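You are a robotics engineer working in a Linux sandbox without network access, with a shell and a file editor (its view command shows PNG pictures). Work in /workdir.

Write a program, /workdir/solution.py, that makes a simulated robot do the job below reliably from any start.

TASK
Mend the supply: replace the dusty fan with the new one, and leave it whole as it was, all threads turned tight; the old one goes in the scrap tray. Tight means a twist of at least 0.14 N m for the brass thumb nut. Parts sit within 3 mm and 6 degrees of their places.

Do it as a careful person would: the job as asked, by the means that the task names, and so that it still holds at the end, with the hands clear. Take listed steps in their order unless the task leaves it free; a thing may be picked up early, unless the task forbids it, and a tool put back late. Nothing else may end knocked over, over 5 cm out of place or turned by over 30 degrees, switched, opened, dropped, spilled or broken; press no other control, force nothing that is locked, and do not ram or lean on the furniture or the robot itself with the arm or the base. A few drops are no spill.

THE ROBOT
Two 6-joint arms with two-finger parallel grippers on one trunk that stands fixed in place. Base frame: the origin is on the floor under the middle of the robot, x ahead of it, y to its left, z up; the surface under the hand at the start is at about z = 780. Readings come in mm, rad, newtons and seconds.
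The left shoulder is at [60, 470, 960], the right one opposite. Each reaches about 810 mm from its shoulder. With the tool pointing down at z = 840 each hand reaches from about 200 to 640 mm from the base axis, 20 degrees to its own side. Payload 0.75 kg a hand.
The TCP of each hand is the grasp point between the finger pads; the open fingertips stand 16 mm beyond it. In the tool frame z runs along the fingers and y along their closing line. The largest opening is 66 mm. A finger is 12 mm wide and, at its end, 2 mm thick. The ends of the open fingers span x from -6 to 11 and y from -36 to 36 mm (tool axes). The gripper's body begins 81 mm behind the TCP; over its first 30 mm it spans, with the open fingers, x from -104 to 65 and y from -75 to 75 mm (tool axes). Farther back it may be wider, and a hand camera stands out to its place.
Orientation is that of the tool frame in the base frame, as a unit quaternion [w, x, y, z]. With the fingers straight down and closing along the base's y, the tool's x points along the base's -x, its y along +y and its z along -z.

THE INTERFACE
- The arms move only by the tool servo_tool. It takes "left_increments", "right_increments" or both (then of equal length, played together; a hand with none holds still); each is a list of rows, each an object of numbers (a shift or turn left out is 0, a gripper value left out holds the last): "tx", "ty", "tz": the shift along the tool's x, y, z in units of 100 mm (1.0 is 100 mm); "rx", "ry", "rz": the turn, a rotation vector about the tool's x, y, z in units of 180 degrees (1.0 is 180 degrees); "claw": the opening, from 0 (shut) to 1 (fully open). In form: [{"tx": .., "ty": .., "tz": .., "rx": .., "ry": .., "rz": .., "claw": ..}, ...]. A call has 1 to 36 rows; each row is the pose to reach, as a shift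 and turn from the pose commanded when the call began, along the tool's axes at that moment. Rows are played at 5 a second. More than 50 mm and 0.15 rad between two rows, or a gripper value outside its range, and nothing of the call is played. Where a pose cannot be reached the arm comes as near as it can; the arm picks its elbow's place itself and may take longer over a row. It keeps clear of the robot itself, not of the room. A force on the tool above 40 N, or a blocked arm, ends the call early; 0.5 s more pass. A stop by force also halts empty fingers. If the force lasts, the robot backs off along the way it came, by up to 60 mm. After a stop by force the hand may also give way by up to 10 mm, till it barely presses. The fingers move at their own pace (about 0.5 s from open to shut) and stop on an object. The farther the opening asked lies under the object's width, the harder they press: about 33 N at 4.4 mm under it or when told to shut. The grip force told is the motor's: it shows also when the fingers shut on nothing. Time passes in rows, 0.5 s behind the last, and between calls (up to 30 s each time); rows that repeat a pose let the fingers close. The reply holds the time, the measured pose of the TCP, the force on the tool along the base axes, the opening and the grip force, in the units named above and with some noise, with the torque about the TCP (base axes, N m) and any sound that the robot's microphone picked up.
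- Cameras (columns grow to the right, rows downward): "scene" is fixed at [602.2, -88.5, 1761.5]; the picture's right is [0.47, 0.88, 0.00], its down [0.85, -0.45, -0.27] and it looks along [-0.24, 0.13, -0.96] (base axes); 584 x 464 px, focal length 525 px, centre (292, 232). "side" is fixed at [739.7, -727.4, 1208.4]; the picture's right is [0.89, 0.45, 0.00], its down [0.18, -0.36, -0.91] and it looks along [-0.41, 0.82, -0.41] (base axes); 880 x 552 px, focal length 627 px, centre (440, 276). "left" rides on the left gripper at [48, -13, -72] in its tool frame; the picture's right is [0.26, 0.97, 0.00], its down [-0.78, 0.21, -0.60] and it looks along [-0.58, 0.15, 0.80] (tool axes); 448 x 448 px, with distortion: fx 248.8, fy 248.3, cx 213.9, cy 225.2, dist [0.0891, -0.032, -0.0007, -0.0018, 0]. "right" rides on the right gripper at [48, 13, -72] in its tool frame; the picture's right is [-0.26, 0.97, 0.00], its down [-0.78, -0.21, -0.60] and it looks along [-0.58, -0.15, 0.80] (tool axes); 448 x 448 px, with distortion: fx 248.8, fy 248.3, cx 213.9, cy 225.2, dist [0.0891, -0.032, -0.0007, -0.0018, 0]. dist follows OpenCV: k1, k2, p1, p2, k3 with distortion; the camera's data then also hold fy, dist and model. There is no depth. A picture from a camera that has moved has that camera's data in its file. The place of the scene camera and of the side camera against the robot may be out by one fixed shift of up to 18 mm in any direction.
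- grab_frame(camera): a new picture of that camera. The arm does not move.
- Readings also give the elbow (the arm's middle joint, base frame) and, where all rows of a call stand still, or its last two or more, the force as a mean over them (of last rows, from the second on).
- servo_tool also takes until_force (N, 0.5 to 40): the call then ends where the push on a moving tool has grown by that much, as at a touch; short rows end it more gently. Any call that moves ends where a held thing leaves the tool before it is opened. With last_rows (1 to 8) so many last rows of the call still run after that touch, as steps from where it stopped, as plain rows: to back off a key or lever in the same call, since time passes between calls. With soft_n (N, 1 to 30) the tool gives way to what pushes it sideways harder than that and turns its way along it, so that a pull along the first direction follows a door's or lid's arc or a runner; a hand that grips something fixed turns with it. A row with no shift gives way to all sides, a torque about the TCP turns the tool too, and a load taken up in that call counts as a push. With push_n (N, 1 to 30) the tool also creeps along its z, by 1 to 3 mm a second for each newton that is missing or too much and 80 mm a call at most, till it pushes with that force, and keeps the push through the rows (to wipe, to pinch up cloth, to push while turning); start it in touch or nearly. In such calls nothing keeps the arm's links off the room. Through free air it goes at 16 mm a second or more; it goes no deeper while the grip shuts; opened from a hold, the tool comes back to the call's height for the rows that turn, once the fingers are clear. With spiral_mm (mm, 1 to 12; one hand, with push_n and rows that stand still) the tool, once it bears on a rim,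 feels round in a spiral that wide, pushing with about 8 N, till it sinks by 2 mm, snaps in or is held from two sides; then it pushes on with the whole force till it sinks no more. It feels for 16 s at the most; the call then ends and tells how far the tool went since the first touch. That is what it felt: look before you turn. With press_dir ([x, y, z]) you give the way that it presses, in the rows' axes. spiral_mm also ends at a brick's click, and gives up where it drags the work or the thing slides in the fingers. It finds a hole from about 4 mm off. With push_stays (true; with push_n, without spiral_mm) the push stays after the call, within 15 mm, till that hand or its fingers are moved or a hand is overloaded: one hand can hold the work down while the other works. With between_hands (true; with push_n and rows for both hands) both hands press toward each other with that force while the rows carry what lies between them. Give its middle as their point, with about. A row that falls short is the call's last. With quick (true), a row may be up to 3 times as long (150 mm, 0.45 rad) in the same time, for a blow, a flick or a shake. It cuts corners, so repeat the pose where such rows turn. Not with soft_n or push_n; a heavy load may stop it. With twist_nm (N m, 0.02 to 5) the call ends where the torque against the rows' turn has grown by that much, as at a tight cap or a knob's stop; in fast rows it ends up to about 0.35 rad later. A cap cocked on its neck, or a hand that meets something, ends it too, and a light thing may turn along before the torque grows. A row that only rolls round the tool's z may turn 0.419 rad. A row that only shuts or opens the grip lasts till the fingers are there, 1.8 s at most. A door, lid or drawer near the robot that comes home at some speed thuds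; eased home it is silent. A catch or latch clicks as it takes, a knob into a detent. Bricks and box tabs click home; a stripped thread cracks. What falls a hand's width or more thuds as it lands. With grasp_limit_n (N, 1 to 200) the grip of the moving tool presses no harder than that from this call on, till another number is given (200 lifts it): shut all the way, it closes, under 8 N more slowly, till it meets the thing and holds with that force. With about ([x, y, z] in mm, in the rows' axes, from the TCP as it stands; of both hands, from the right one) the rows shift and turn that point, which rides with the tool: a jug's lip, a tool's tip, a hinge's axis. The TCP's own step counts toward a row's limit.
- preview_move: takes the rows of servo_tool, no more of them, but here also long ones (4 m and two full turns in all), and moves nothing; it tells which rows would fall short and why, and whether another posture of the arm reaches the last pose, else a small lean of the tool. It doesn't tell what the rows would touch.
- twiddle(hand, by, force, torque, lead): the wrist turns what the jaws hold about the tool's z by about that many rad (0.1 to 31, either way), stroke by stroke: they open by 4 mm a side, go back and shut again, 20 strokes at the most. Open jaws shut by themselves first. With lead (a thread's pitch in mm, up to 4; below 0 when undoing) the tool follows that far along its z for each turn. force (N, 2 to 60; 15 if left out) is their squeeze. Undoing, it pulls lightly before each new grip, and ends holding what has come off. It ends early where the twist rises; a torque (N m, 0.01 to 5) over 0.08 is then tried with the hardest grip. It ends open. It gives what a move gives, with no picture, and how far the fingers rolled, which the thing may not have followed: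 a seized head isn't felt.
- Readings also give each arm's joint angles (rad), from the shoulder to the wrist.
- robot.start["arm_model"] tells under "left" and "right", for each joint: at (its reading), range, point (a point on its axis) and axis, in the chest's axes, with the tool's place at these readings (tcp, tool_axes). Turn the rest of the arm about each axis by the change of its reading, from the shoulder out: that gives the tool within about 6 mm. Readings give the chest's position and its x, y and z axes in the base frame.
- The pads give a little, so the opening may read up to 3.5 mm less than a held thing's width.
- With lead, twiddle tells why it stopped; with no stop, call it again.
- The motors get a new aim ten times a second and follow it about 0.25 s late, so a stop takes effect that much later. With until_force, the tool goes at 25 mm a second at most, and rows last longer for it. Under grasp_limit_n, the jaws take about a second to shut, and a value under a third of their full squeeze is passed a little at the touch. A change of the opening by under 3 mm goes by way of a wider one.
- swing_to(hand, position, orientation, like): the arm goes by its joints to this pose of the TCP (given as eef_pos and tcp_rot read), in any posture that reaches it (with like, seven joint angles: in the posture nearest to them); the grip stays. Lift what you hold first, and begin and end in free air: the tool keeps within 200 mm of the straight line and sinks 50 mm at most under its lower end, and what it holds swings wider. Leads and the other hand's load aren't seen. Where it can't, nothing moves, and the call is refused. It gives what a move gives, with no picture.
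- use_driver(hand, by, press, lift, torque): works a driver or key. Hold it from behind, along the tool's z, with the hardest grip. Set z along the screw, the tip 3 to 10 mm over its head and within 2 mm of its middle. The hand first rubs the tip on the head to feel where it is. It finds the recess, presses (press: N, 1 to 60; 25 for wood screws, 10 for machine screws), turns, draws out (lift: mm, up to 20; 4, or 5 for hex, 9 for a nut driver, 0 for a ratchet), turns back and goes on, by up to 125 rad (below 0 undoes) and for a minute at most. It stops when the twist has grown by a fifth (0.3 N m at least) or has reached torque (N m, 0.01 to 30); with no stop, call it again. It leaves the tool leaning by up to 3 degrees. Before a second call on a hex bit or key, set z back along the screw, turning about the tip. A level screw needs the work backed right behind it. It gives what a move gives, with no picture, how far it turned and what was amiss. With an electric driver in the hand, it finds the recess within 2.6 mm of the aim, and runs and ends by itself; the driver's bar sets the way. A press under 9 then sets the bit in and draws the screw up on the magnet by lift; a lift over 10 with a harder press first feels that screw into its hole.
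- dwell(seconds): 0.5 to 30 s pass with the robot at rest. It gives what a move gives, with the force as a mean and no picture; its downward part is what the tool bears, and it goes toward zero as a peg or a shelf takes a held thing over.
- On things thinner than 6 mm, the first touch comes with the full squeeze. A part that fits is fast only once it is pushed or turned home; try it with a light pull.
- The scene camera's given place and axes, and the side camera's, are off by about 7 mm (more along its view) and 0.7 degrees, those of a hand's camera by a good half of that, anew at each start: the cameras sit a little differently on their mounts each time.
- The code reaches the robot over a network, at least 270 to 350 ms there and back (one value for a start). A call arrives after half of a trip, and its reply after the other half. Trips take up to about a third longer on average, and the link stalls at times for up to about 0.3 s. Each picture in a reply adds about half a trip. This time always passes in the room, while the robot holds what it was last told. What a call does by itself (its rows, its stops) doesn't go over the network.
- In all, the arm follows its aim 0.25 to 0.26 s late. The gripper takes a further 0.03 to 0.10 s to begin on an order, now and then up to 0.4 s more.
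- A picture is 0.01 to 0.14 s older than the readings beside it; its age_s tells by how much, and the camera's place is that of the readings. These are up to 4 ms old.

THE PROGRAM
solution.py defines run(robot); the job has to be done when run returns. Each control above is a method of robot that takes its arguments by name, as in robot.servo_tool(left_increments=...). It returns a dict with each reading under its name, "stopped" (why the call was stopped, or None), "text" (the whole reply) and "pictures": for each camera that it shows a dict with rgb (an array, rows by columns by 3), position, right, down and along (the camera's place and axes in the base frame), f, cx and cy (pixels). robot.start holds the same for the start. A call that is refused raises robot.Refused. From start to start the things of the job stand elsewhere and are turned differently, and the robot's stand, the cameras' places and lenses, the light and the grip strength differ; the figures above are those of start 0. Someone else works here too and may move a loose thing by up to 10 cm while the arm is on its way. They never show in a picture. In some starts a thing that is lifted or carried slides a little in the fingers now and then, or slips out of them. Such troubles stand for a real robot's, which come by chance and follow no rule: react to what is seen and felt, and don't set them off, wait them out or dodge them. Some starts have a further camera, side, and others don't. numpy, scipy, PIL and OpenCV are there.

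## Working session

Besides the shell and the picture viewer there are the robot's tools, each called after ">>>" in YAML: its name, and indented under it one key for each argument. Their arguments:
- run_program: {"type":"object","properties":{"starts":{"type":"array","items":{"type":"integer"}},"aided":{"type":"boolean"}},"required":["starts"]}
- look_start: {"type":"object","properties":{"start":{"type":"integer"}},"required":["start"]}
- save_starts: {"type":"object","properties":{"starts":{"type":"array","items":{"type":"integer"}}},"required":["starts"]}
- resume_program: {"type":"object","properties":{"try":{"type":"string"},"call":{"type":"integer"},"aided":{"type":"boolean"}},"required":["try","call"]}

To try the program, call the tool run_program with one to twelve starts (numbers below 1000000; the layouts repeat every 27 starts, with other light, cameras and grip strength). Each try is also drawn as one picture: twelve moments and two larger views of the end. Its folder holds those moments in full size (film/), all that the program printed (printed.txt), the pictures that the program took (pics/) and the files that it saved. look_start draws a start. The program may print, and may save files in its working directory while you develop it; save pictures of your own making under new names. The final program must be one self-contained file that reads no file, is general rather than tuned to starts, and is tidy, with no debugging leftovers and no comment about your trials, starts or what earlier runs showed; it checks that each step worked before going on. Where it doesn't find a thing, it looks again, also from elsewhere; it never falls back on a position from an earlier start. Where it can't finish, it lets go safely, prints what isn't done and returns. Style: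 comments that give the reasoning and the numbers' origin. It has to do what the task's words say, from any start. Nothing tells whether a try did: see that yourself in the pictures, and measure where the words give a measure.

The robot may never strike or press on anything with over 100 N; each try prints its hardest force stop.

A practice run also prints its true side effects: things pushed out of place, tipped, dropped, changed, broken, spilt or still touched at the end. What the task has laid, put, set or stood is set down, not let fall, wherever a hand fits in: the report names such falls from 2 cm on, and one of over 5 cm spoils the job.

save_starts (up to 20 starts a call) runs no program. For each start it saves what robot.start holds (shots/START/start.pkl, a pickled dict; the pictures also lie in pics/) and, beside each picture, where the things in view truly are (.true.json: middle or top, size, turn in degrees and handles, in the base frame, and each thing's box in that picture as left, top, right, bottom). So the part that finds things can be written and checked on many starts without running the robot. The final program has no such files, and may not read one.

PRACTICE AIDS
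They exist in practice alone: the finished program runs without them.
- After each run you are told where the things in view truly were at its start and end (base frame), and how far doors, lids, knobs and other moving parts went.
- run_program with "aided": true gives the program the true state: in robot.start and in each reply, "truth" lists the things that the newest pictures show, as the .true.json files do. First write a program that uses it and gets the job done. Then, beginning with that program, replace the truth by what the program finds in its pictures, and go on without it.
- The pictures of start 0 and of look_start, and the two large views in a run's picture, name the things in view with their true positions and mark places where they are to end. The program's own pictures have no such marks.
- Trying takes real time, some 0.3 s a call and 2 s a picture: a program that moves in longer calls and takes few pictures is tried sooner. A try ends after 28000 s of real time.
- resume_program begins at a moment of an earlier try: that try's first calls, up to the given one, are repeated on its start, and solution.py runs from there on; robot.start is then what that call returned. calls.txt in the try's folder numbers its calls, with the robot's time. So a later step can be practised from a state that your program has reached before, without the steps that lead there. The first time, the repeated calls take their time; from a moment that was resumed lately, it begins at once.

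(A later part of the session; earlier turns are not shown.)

```bash
cd /workdir
f(){ cut -c1-150 runs/011_start$1/printed.txt | sed -E "s/\('upply', \[[^]]*\], /S(/; s/\('b nut', \[[^]]*\], /N(/g"; }; f 3 | head -40; f 7 | head -32;  f 7 | grep -A60 "fetch" | grep -v label | head -30; for s in 3 6 7; do f $s | grep -E "step roll" | awk '{printf "%s/%s ",$7,$9}'; echo; grep TWIST runs/011_start$s/printed.txt | sed -E "s/stopped in.*one//; s/\('upply', \[[^]]*\], /S(/; s/\('b nut', \[[^]]*\], /N(/g" | cut -c1-150; done
```

```text
   0    0.0  survey 
   3    4.3    visit_supply  L 66.0
   4   11.2      move l [499.  66. 922.] miss [-2.5  0.8 -5.3 -2.2 -2.6 -0.1] slack 3
   5   11.2      lid 0.92 tcp [ 6.6 10.4 85.4] tilt 2.6 at [493.  79.] -128 err [-1.3  3.1  0.2]
   5   11.2  draw_near 
   5   11.2    round_nut  0.0 27.0 0.0
   6   14.2      move l [474.  87. 920.] miss [-1.3  0.2 -8.   0.5  0.4 -0.1] slack 28
   7   15.8      rolled 0.00 gap 31.9 M [-0.08 -0.22 -0.03]
   8   15.8      lid 0.92 tcp [  6.4 -19.5  79.1] tilt 1.5 at [492.  82.] -127 err [-0.4  3.3  0.6]
   9   18.1      move l [473.  90. 897.] miss [ -1.1   2.6 -10.5   0.8   0.7  -0.2] slack 39
  10   18.1      lid 0.90 tcp [  3.9 -23.7  56.2] tilt 0.3 at [493.  81.] -127 err [-0.7  2.8  0. ]
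  11   20.4      move l [474.  89. 878.] miss [-0.9  1.6 -5.2  0.4  0.6 -0.5] slack 38
  12   20.4      lid 0.88 tcp [  4.2 -21.3  42.7] tilt 0.4 at [493.  81.] -127 err [-0.3  2.6 -0.2]
  13   22.7      correct [ 0.6 -1.5  3.3 -0.2 -0.4  0. ]
  14   22.7      lid 0.92 tcp [  6.  -19.1  43.4] tilt 0.8 at [493.  82.] -127 err [0.2 3.  0.7]
  15   24.8      correct [-0.1  1.3  2.6 -0.1 -0.8  0. ]
  16   24.8      lid 0.88 tcp [  4.8 -21.7  43.3] tilt 0.5 at [493.  81.] -127 err [-0.6  2.7 -0.2]
  17   26.9      correct [ 1.2 -1.2  2.7 -0.2 -0.4  0. ]
  18   26.9      lid 0.87 tcp [  4.8 -20.4  42.6] tilt 0.2 at [493.  81.] -127 err [-0.5  2.7 -0.2]
  19   29.0      correct [ 0.2 -0.4  3.4  0.1 -0.2  0. ]
  20   29.0      lid 0.88 tcp [  4.3 -20.3  42.8] tilt 0.1 at [493.  81.] -127 err [-0.8  2.7 -0. ]
  21   31.1      correct [-0.2 -0.7  3.2  0.1 -0.1 -0. ]
  22   31.1      lid 0.91 tcp [  4.8 -20.4  45. ] tilt 1.0 at [493.  81.] -127 err [0.1 2.9 0.6]
  22   31.1      aligned True
  24   36.7    move l [454. 107. 875.] miss [ 0.3 -0.9  1.4 -0.1 -0.3 -0.3] slack 63
  25   38.1    visit_supply  L
  26   40.4      move l [453. 109. 920.] miss [-0.1 -0.4 -0.8  0.   0.1  0.2] slack 53
  27   42.0      move l [467.  89. 922.] miss [-0.3 -0.6 -2.5  0.4  0.1  0.2] slack 34
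  28   42.0      lid 0.93 tcp [  9.8 -23.9  89.3] tilt 0.7 at [491.  82.] -127 err [-0.1  3.3  0.5]
  28   42.0  round_nut  0.0 27.0 0.5
  29   44.9    move l [472.  90. 920.] miss [ 0.2 -0.6 -3.5  0.4  0.6  0. ] slack 30
  30   46.8    rolled 0.50 gap 31.7 M [0.09 0.27 0.04]
  31   46.8    lid 0.90 tcp [  5.3 -20.9  81.4] tilt 0.5 at [492.  81.] -127 err [-0.3  2.9  0.4]
  32   49.1    move l [473.  89. 897.] miss [-0.7  2.8 -6.4  0.9  0.7  0.1] slack 35
  33   49.1    lid 0.88 tcp [  3.5 -22.2  61.1] tilt 1.1 at [492.  81.] -127 err [0.2 2.9 0.4]
  34   51.7    move l [473.  89. 878.] miss [-2.7  3.4 -8.8  1.   1.   0.2] slack 41
  35   51.7    lid 0.91 tcp [  4.4 -23.9  38.8] tilt 2.1 at [492.  82.] -127 err [0.3 3.2 1. ]
  36   54.0    move l [473.  90. 876.] miss [-2.2  3.  -4.1  0.5  0.4  0.1] slack 45
  37   54.0    lid 0.91 tcp [  4.1 -23.9  41.9] tilt 0.6 at [493.  82.] -127 err [0.3 3.2 0.9]
  38   56.4    correct [ 2.6 -3.1  4.1 -0.5 -0.2  0. ]
   0    0.0  survey 
   3    4.1    visit_supply  L 66.0
   4   10.6      move l [451.  73. 922.] miss [-2.9  0.9 -3.   0.6  0.4  0. ] slack 27
   5   10.6      lid 0.97 tcp [19.1 11.9 89.2] tilt 4.6 at [437.  94.] -92 err [ 0.2 -3.6 -3.9]
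   5   10.6  draw_near 
   5   10.6    round_nut  0.0 27.0 0.0
   6   13.7      move l [417.  89. 920.] miss [-3.8  1.3 -8.8  1.   1.   0.1] slack 44
   7   15.6      rolled 0.00 gap 32.0 M [0.1  0.   0.04]
   8   15.6      lid 0.97 tcp [  6.6 -25.   78.5] tilt 1.9 at [438.  96.] -92 err [-1.8 -3.5 -3.5]
   9   17.9      move l [418.  92. 897.] miss [-1.1  2.5 -7.3  0.7  0.5  0. ] slack 52
  10   17.9      lid 0.97 tcp [  2.1 -21.3  60.3] tilt 1.2 at [438.  96.] -92 err [-1.2 -3.2 -3.3]
  11   20.5      move l [418.  91. 878.] miss [-2.5  3.  -9.9  0.8  1.1 -0. ] slack 58
  12   20.5      lid 0.95 tcp [  2.5 -23.   37.8] tilt 1.1 at [439.  96.] -92 err [-1.  -3.3 -3.6]
  13   22.9      move l [418.  92. 876.] miss [-1.9  2.5 -5.3  0.8  0.6  0. ] slack 57
  14   22.9      lid 0.96 tcp [  2.7 -21.8  40.7] tilt 1.1 at [438.  96.] -92 err [-1.  -3.3 -3.5]
  15   25.1      correct [ 1.7 -2.3  5.3 -0.8 -0.7 -0. ]
  16   25.1      lid 0.96 tcp [  4.5 -20.   41.1] tilt 0.4 at [438.  96.] -92 err [-1.  -3.2 -3.5]
  17   27.3      correct [-0.1 -0.5  4.9 -0.3 -0.2 -0. ]
  18   27.3      lid 0.96 tcp [  4.7 -19.9  44.2] tilt 0.1 at [438.  96.] -92 err [-0.9 -3.3 -3.6]
  18   27.3      aligned True
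  20   32.8    move l [402. 108. 874.] miss [-1.5 -5.4 -0.1 -0.6 -0.4 -0.5] slack 77
  21   34.7    visit_supply  L
  22   37.0      move l [400. 105. 920.] miss [-0.2 -0.3 -1.1  0.5  0.5  0.1] slack 64
  23   40.4      move l [422. 100. 922.] miss [-1.5  1.3 -3.8  0.9  0.7  0.3] slack 46
  24   40.4      lid 0.98 tcp [ 0.4 -1.2 87.7] tilt 0.6 at [422. 101.] -100 err [-1.4 -3.8 -3.8]
  24   40.4  round_nut  0.0 27.0 0.5
  25   43.1    move l [401. 100. 920.] miss [-5.6  0.  -4.6  0.4  0.7 -0. ] slack 62
  26   45.5    rolled 0.50 gap 32.2 M [0.14 0.23 0.03]
  27   45.5    lid 0.98 tcp [  6.7 -24.   85.9] tilt 1.4 at [422. 103.] -100 err [-1.4 -3.1 -3.7]
  28   48.1    move l [401. 102. 897.] miss [-3.1  2.7 -6.7  0.6  0.9  0.1] slack 71
  29   48.1    lid 0.97 tcp [  2.8 -23.7  60.5] tilt 1.3 at [422. 103.] -100 err [-1.2 -2.9 -3.7]
  30   50.7    move l [401. 102. 878.] miss [-2.7  4.  -6.5  0.8  0.4 -0.1] slack 78
 174  265.7  fetch  new fan 
 174  265.7    find  L new fan [540.2 106.3 896.5]
 175  268.8      move l [540. 106. 920.] miss [-2.1  2.5 -3.6 -0.   0.3 -0.2] slack 39
 176  270.6      move l [540. 106. 897.] miss [-2.9  0.8 -2.8  0.   0.4 -0.3] slack 43
 177  270.6      part new fan 0.87 at [542.8  34.  780. ] 2 tcp [ -2.4  73.2 115. ] err [ 0.1 -0.7 -5.9] [('w fan', [541.0, 27.0, 790.0], 2.0, 0)]
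 178  273.4    move l [537. 107. 920.] miss [-3.   1.   4.3 -0.1 -0.3 -0.6] slack 40
 179  275.2    move l [541.  73. 920.] miss [-3.1 -2.3 -0.2 -0.2 -0.  -0.3] slack 18
 180  277.7    move l [541.  73. 854.] miss [-0.   0.5 -3.4 -0.1  0.1 -0.1] slack 28
 181  277.7    part new fan 0.88 at [543.3  32.8 780. ] 2 tcp [-0.9 40.7 70.7] err [-0.  -0.3 -6.1] [('w fan', [541.0, 27.0, 790.0], 2.0, 0)]
 182  281.0    move l [541.  73. 920.] miss [-0.2  3.1  1.5 -0.1 -0.3 -0.2] slack 19
 184  286.8    move l [542.  73. 920.] miss [-1.2  0.5 -1.1 -0.2  0.2 -0.2] slack 17
 185  289.4    move l [542.  73. 853.] miss [-3.5 -0.4 -4.   0.1  0.3 -0.5] slack 28
 186  289.4    part new fan 0.95 at [543.   32.8 780. ] 1 tcp [-3.5 40.2 68.2] err [-0.9 -1.1 -6.5] [('w fan', [541.0, 27.0, 790.0], 2.0, 0)]
 186  289.4    close_in  L new fan  [ 0.   6.1 18. ] 
 187  292.1      move l [542.  54. 822.] miss [-1.3  0.2 -0.7  0.1  0.  -0.5] slack 16
 188  292.1      part new fan 1.00 at [544.9  32.2 780. ] 2 tcp [-3.1 21.8 41.5] err [-0.4 -1.3 -6.6] [('w fan', [541.0, 27.0, 790.0], 2.0, 0)]
 189  295.1      move l [545.  40. 801.] miss [-0.8 -1.3  2.1 -0.  -0.2 -0.2] slack 7
 190  295.1      part new fan 0.98 at [547.6  29.9 780. ] 2 tcp [-3.4  9.4 23.5] err [-0.3 -1.1 -6.7] [('w fan', [541.0, 27.0, 790.0], 2.0, 0)]
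 191  297.6      move l [547.  36. 798.] miss [ 5.5 -3.9 21.3 -1.2 -1.8 -0.2] slack 2
 192  297.6      part new fan 0.96 at [545.4  29.7 780. ] 1 tcp [ 7.5  2.3 52.5] err [12.9 -1.8 -8.5] [('w fan', [541.0, 27.0, 790.0], 2.0, 0)]
 193  300.9      move l [545.  36. 798.] miss [ 6.8 -4.7 41.1 -2.9 -4.1  0.2] slack 5
 194  300.9      part new fan 0.98 at [550.1  27.4 780. ] 1 tcp [ 2.1  3.7 46.1] err [-0.1 -1.  -7.2] [('w fan', [541.0, 27.0, 790.0], 2.0, 0)]
 195  304.0      move l [550.  34. 798.] miss [ 4.8 -1.6 20.2 -1.7 -2.9  0.3] slack 3
 196  304.0      part new fan 0.97 at [551.7  25.6 780. ] 1 tcp [ 3.3  6.3 37.7] err [-0.5 -0.7 -6.8] [('w fan', [541.0, 27.0, 790.0], 2.0, 0)]
 197  306.8      move l [552.  32. 798.] miss [ 3.  -3.  23.2 -1.8 -2.8  0.4] slack 3
 198  306.8      part new fan 0.97 at [551.3  26.3 780. ] 1 tcp [ 3.3  2.5 41.3] err [-0.3 -0.7 -6.9] [('w fan', [541.0, 27.0, 790.0], 2.0, 0)]
 199  309.5      move l [551.  32. 798.] miss [ 4.2 -3.4 23.1 -2.1 -2.9  0.5] slack 3
 200  309.5      part new fan 0.97 at [551.1  26.  780. ] 1 tcp [ 4.3  2.9 41.4] err [-0.  -0.6 -6.8] [('w fan', [541.0, 27.0, 790.0], 2.0, 0)]
 201  312.3      move l [551.  32. 798.] miss [ 3.  -1.4 25.1 -2.1 -3.1  0.5] slack 6
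 202  312.3      part new fan 0.94 at [548.8  28.  780. ] 1 tcp [ 5.1  2.6 43.4] err [ 0.3 -0.8 -6.7] [('w fan', [541.0, 27.0, 790.0], 2.0, 0)]
4/0.03 5/0.02 10/0.06 9/0.02 10/0.06 9/0.07 12/0.03 5/0.07 11/0.04 5/0.06 10/0.04 9/0.04 12/0.03 12/0.03 11/0.05 10/0.05 11/0.04 16/0.1 14/0.04 13/0.08 12/0.12 19/0.07 20/0.12 18/0.1 15/0.09 16/0.11 17/0.13 20/0.12 20/0.14 26/0.15 29/0.16 26/0.21 32/0.21 33/0.19 
 112  143.9  TWIST 0.06 0.05  roll 0.157 lag 1 Mz -0.11 Fz -0.1 gap 18.4 32.5 [S(-131.0, 0), N(-129.0, 0), N(-131.0, 0)]
 129  171.0  TWIST 0.1 0.05  roll 0.908 lag 0 Mz -0.1 Fz 0.6 gap 18.6 33.4 [S(-131.0, 0), N(-136.0, 0), N(-131.0, 0)]
 142  192.5  TWIST 0.14 0.05  roll 0.942 lag 1 Mz -0.11 Fz 1.4 gap 18.4 32.8 [S(-132.0, 0), N(-144.0, 0), N(-132.0, 0)]
 151  203.8  TWIST 0.1 0.15  roll 0.745 lag 0 Mz -0.12 Fz 1.2 gap 18.4 32.7 [S(-131.0, 0), N(-137.0, 0), N(-131.0, 0)]
 160  222.0  TWIST 0.2 0.05  roll 1.084 lag 0 Mz -0.08 Fz -0.6 gap 18.4 33.2 [S(-131.0, 0), N(-152.0, 0), N(-131.0, 0)]
5/0.02 5/0.02 2/0.0 9/0.01 3/0.01 6/0.05 5/0.0 8/0.02 6/-0.01 14/0.1 11/0.04 9/0.05 8/0.03 10/0.03 11/0.05 8/0.01 13/0.11 12/0.03 12/0.06 9/0.07 17/0.13 12/0.1 14/0.1 23/0.17 18/0.16 18/0.15 24/0.22 27/0.17 26/0.19 26/0.18 33/0.32 32/0.25 42/0.27 36/0.29 
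  83  111.7  TWIST 0.06 0.05  roll 0.098 lag 0 Mz -0.09 Fz 4.5 gap 18.2 33.2 [S(-71.0, 0), N(-73.0, 0), N(-71.0, 0)]
  92  129.6  TWIST 0.1 0.05  roll 0.820 lag 1 Mz -0.09 Fz 2.7 gap 18.7 32.9 [S(-71.0, 0), N(-75.0, 0), N(-71.0, 0)]
 101  146.3  TWIST 0.14 0.05  roll 0.888 lag 1 Mz -0.18 Fz 2.6 gap 18.7 32.7 [S(-71.0, 0), N(-82.0, 0), N(-71.0, 0)]
 110  158.9  TWIST 0.1 0.15  roll 0.724 lag -1 Mz -0.13 Fz 2.4 gap 18.2 33.3 [S(-71.0, 0), N(-78.0, 0), N(-71.0, 0)]
 119  176.3  TWIST 0.2 0.05  roll 1.031 lag 0 Mz -0.13 Fz 2.9 gap 18.5 32.2 [S(-71.0, 0), N(-94.0, 0), N(-71.0, 0)]
3/0.04 14/0.05 6/0.04 7/0.05 5/0.0 9/0.09 5/0.02 4/0.04 7/0.06 7/0.04 6/0.03 2/0.06 3/0.07 8/0.11 7/0.03 3/0.06 13/0.15 11/0.06 12/0.1 15/0.1 10/0.06 13/0.12 16/0.08 17/0.15 11/0.04 21/0.15 21/0.1 17/0.14 23/0.17 26/0.21 29/0.24 25/0.21 31/0.22 30/0.24 
 102  139.8  TWIST 0.06 0.05  roll 0.201 lag -2 Mz -0.03 Fz 1.3 gap 18.5 32.6 [S(-103.0, 0), N(-105.0, 0), N(-103.0, 0)]
 119  167.0  TWIST 0.1 0.05  roll 0.920 lag -2 Mz -0.14 Fz 1.5 gap 18.5 32.8 [S(-103.0, 0), N(-114.0, 0), N(-103.0, 0)]
 128  183.8  TWIST 0.14 0.05  roll 0.852 lag 0 Mz -0.09 Fz 0.6 gap 18.5 32.6 [S(-103.0, 0), N(-115.0, 0), N(-103.0, 0)]
 137  196.2  TWIST 0.1 0.15  roll 0.873 lag -1 Mz -0.17 Fz 0.4 gap 18.5 32.9 [S(-103.0, 0), N(-116.0, 0), N(-103.0, 0)]
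 146  214.7  TWIST 0.2 0.05  roll 1.094 lag 2 Mz -0.23 Fz 0.6 gap 18.5 33.2 [S(-103.0, 0), N(-126.0, 0), N(-103.0, 0)]
```

```bash
cd /workdir && ls -la . src exp runs && wc -l src/*.py
```

```text
.:
total 264
drwxr-xr-x 10 agent agent  4096 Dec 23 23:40 .
drwxr-xr-x 22 root  root   4096 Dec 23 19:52 ..
drwxr-xr-x  2 agent agent  4096 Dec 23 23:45 __pycache__
-rwxr-xr-x  1 agent agent   137 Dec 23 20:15 build.sh
-rw-r--r--  1 agent agent  2083 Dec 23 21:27 dev.py
drwxr-xr-x  2 agent agent  4096 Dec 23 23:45 exp
-rw-r--r--  1 agent agent   924 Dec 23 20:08 mont.py
drwxr-xr-x  2 agent agent  4096 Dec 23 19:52 pics
drwxr-xr-x 25 agent agent  4096 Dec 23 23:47 runs
drwxr-xr-x 42 agent agent  4096 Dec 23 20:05 shots
-rw-r--r--  1 agent agent 84464 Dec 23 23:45 solution.py
drwxr-xr-x  2 agent agent  4096 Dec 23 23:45 src
drwxr-xr-x  3 agent agent  4096 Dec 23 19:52 start0
-rw-r--r--  1 agent agent  1373 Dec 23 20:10 t1.py
-rw-r--r--  1 agent agent   678 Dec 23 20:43 t10.py
-rw-r--r--  1 agent agent   707 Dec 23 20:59 t11.py
-rw-r--r--  1 agent agent  1321 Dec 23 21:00 t12.py
-rw-r--r--  1 agent agent  1276 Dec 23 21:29 t13.py
-rw-r--r--  1 agent agent   988 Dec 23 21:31 t14.py
-rw-r--r--  1 agent agent  1306 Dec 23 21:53 t15.py
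-rw-r--r--  1 agent agent   654 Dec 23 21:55 t16.py
-rw-r--r--  1 agent agent  2107 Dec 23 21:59 t17.py
-rw-r--r--  1 agent agent  1607 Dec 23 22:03 t18.py
-rw-r--r--  1 agent agent  1753 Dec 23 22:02 t19.py
-rw-r--r--  1 agent agent  1448 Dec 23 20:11 t2.py
-rw-r--r--  1 agent agent   691 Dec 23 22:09 t20.py
-rw-r--r--  1 agent agent  1687 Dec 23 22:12 t21.py
-rw-r--r--  1 agent agent  2224 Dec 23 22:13 t22.py
-rw-r--r--  1 agent agent  2354 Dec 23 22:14 t23.py
-rw-r--r--  1 agent agent   950 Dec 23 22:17 t24.py
-rw-r--r--  1 agent agent   534 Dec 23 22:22 t25.py
-rw-r--r--  1 agent agent   341 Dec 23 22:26 t26.py
-rw-r--r--  1 agent agent  3767 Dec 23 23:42 t27.py
-rw-r--r--  1 agent agent  1099 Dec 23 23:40 t28.py
-rw-r--r--  1 agent agent   708 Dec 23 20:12 t3.py
-rw-r--r--  1 agent agent  2556 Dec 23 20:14 t4.py
-rw-r--r--  1 agent agent  1347 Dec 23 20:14 t5.py
-rw-r--r--  1 agent agent   644 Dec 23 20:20 t6.py
-rw-r--r--  1 agent agent  2711 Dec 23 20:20 t7.py
-rw-r--r--  1 agent agent   744 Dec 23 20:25 t8.py
-rw-r--r--  1 agent agent   558 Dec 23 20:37 t9.py
-rw-r--r--  1 agent agent   648 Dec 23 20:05 tab.py
-rw-r--r--  1 agent agent   381 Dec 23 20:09 truth.py
drwxr-xr-x  2 agent agent  4096 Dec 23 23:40 v

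exp:
total 64
drwxr-xr-x  2 agent agent 4096 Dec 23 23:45 .
drwxr-xr-x 10 agent agent 4096 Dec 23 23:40 ..
-rw-r--r--  1 agent agent 2564 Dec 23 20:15 common.py
-rw-r--r--  1 agent agent 2329 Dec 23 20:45 common2.py
-rw-r--r--  1 agent agent 1161 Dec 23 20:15 e2.py
-rw-r--r--  1 agent agent 1029 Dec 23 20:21 e3.py
-rw-r--r--  1 agent agent 1389 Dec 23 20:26 e4.py
-rw-r--r--  1 agent agent  921 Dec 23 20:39 e5.py
-rw-r--r--  1 agent agent 1181 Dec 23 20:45 e6.py
-rw-r--r--  1 agent agent 5853 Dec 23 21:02 e7.py
-rw-r--r--  1 agent agent 4597 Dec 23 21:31 e8.py
-rw-r--r--  1 agent agent 1658 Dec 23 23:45 e9.py
-rw-r--r--  1 agent agent 5082 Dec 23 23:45 spy.py

runs:
total 100
drwxr-xr-x 25 agent agent 4096 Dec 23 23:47 .
drwxr-xr-x 10 agent agent 4096 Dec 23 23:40 ..
drwxr-xr-x  4 agent agent 4096 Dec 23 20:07 003_start0
drwxr-xr-x  4 agent agent 4096 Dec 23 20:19 004_start0
drwxr-xr-x  4 agent agent 4096 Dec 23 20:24 005_start0
drwxr-xr-x  4 agent agent 4096 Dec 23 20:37 006_start0
drwxr-xr-x  4 agent agent 4096 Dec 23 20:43 007_start0
drwxr-xr-x  4 agent agent 4096 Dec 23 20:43 007_start2
drwxr-xr-x  4 agent agent 4096 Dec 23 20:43 007_start26
drwxr-xr-x  4 agent agent 4096 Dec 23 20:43 007_start8
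drwxr-xr-x  4 agent agent 4096 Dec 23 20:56 008_start0
drwxr-xr-x  4 agent agent 4096 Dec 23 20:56 008_start2
drwxr-xr-x  4 agent agent 4096 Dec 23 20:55 008_start8
drwxr-xr-x  4 agent agent 4096 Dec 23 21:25 009_start0
drwxr-xr-x  4 agent agent 4096 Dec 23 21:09 009_start10
drwxr-xr-x  4 agent agent 4096 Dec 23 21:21 009_start2
drwxr-xr-x  4 agent agent 4096 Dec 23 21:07 009_start8
drwxr-xr-x  4 agent agent 4096 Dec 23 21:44 010_start0
drwxr-xr-x  4 agent agent 4096 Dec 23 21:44 010_start2
drwxr-xr-x  4 agent agent 4096 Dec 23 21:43 010_start6
drwxr-xr-x  4 agent agent 4096 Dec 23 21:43 010_start8
drwxr-xr-x  4 agent agent 4096 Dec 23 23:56 011_start0
drwxr-xr-x  4 agent agent 4096 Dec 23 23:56 011_start3
drwxr-xr-x  4 agent agent 4096 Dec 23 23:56 011_start6
drwxr-xr-x  4 agent agent 4096 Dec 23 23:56 011_start7

src:
total 104
drwxr-xr-x  2 agent agent  4096 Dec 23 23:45 .
drwxr-xr-x 10 agent agent  4096 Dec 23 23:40 ..
-rw-r--r--  1 agent agent  1669 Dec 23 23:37 a_head.py
-rw-r--r--  1 agent agent 13243 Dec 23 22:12 b_edges.py
-rw-r--r--  1 agent agent  4771 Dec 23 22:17 c_models.py
-rw-r--r--  1 agent agent  3278 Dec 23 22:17 d_kin.py
-rw-r--r--  1 agent agent  2859 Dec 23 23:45 d_parts.py
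-rw-r--r--  1 agent agent 14393 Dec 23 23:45 e_arm.py
-rw-r--r--  1 agent agent  4205 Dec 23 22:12 f_lid.py
-rw-r--r--  1 agent agent  3778 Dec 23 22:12 g_scene.py
-rw-r--r--  1 agent agent  8057 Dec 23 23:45 h_bench.py
-rw-r--r--  1 agent agent 10045 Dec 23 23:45 i_hands.py
-rw-r--r--  1 agent agent 11426 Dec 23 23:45 j_job.py
   75 src/a_head.py
  247 src/b_edges.py
  119 src/c_models.py
   72 src/d_kin.py
   50 src/d_parts.py
  312 src/e_arm.py
   77 src/f_lid.py
   85 src/g_scene.py
  141 src/h_bench.py
  213 src/i_hands.py
  250 src/j_job.py
 1641 total
```

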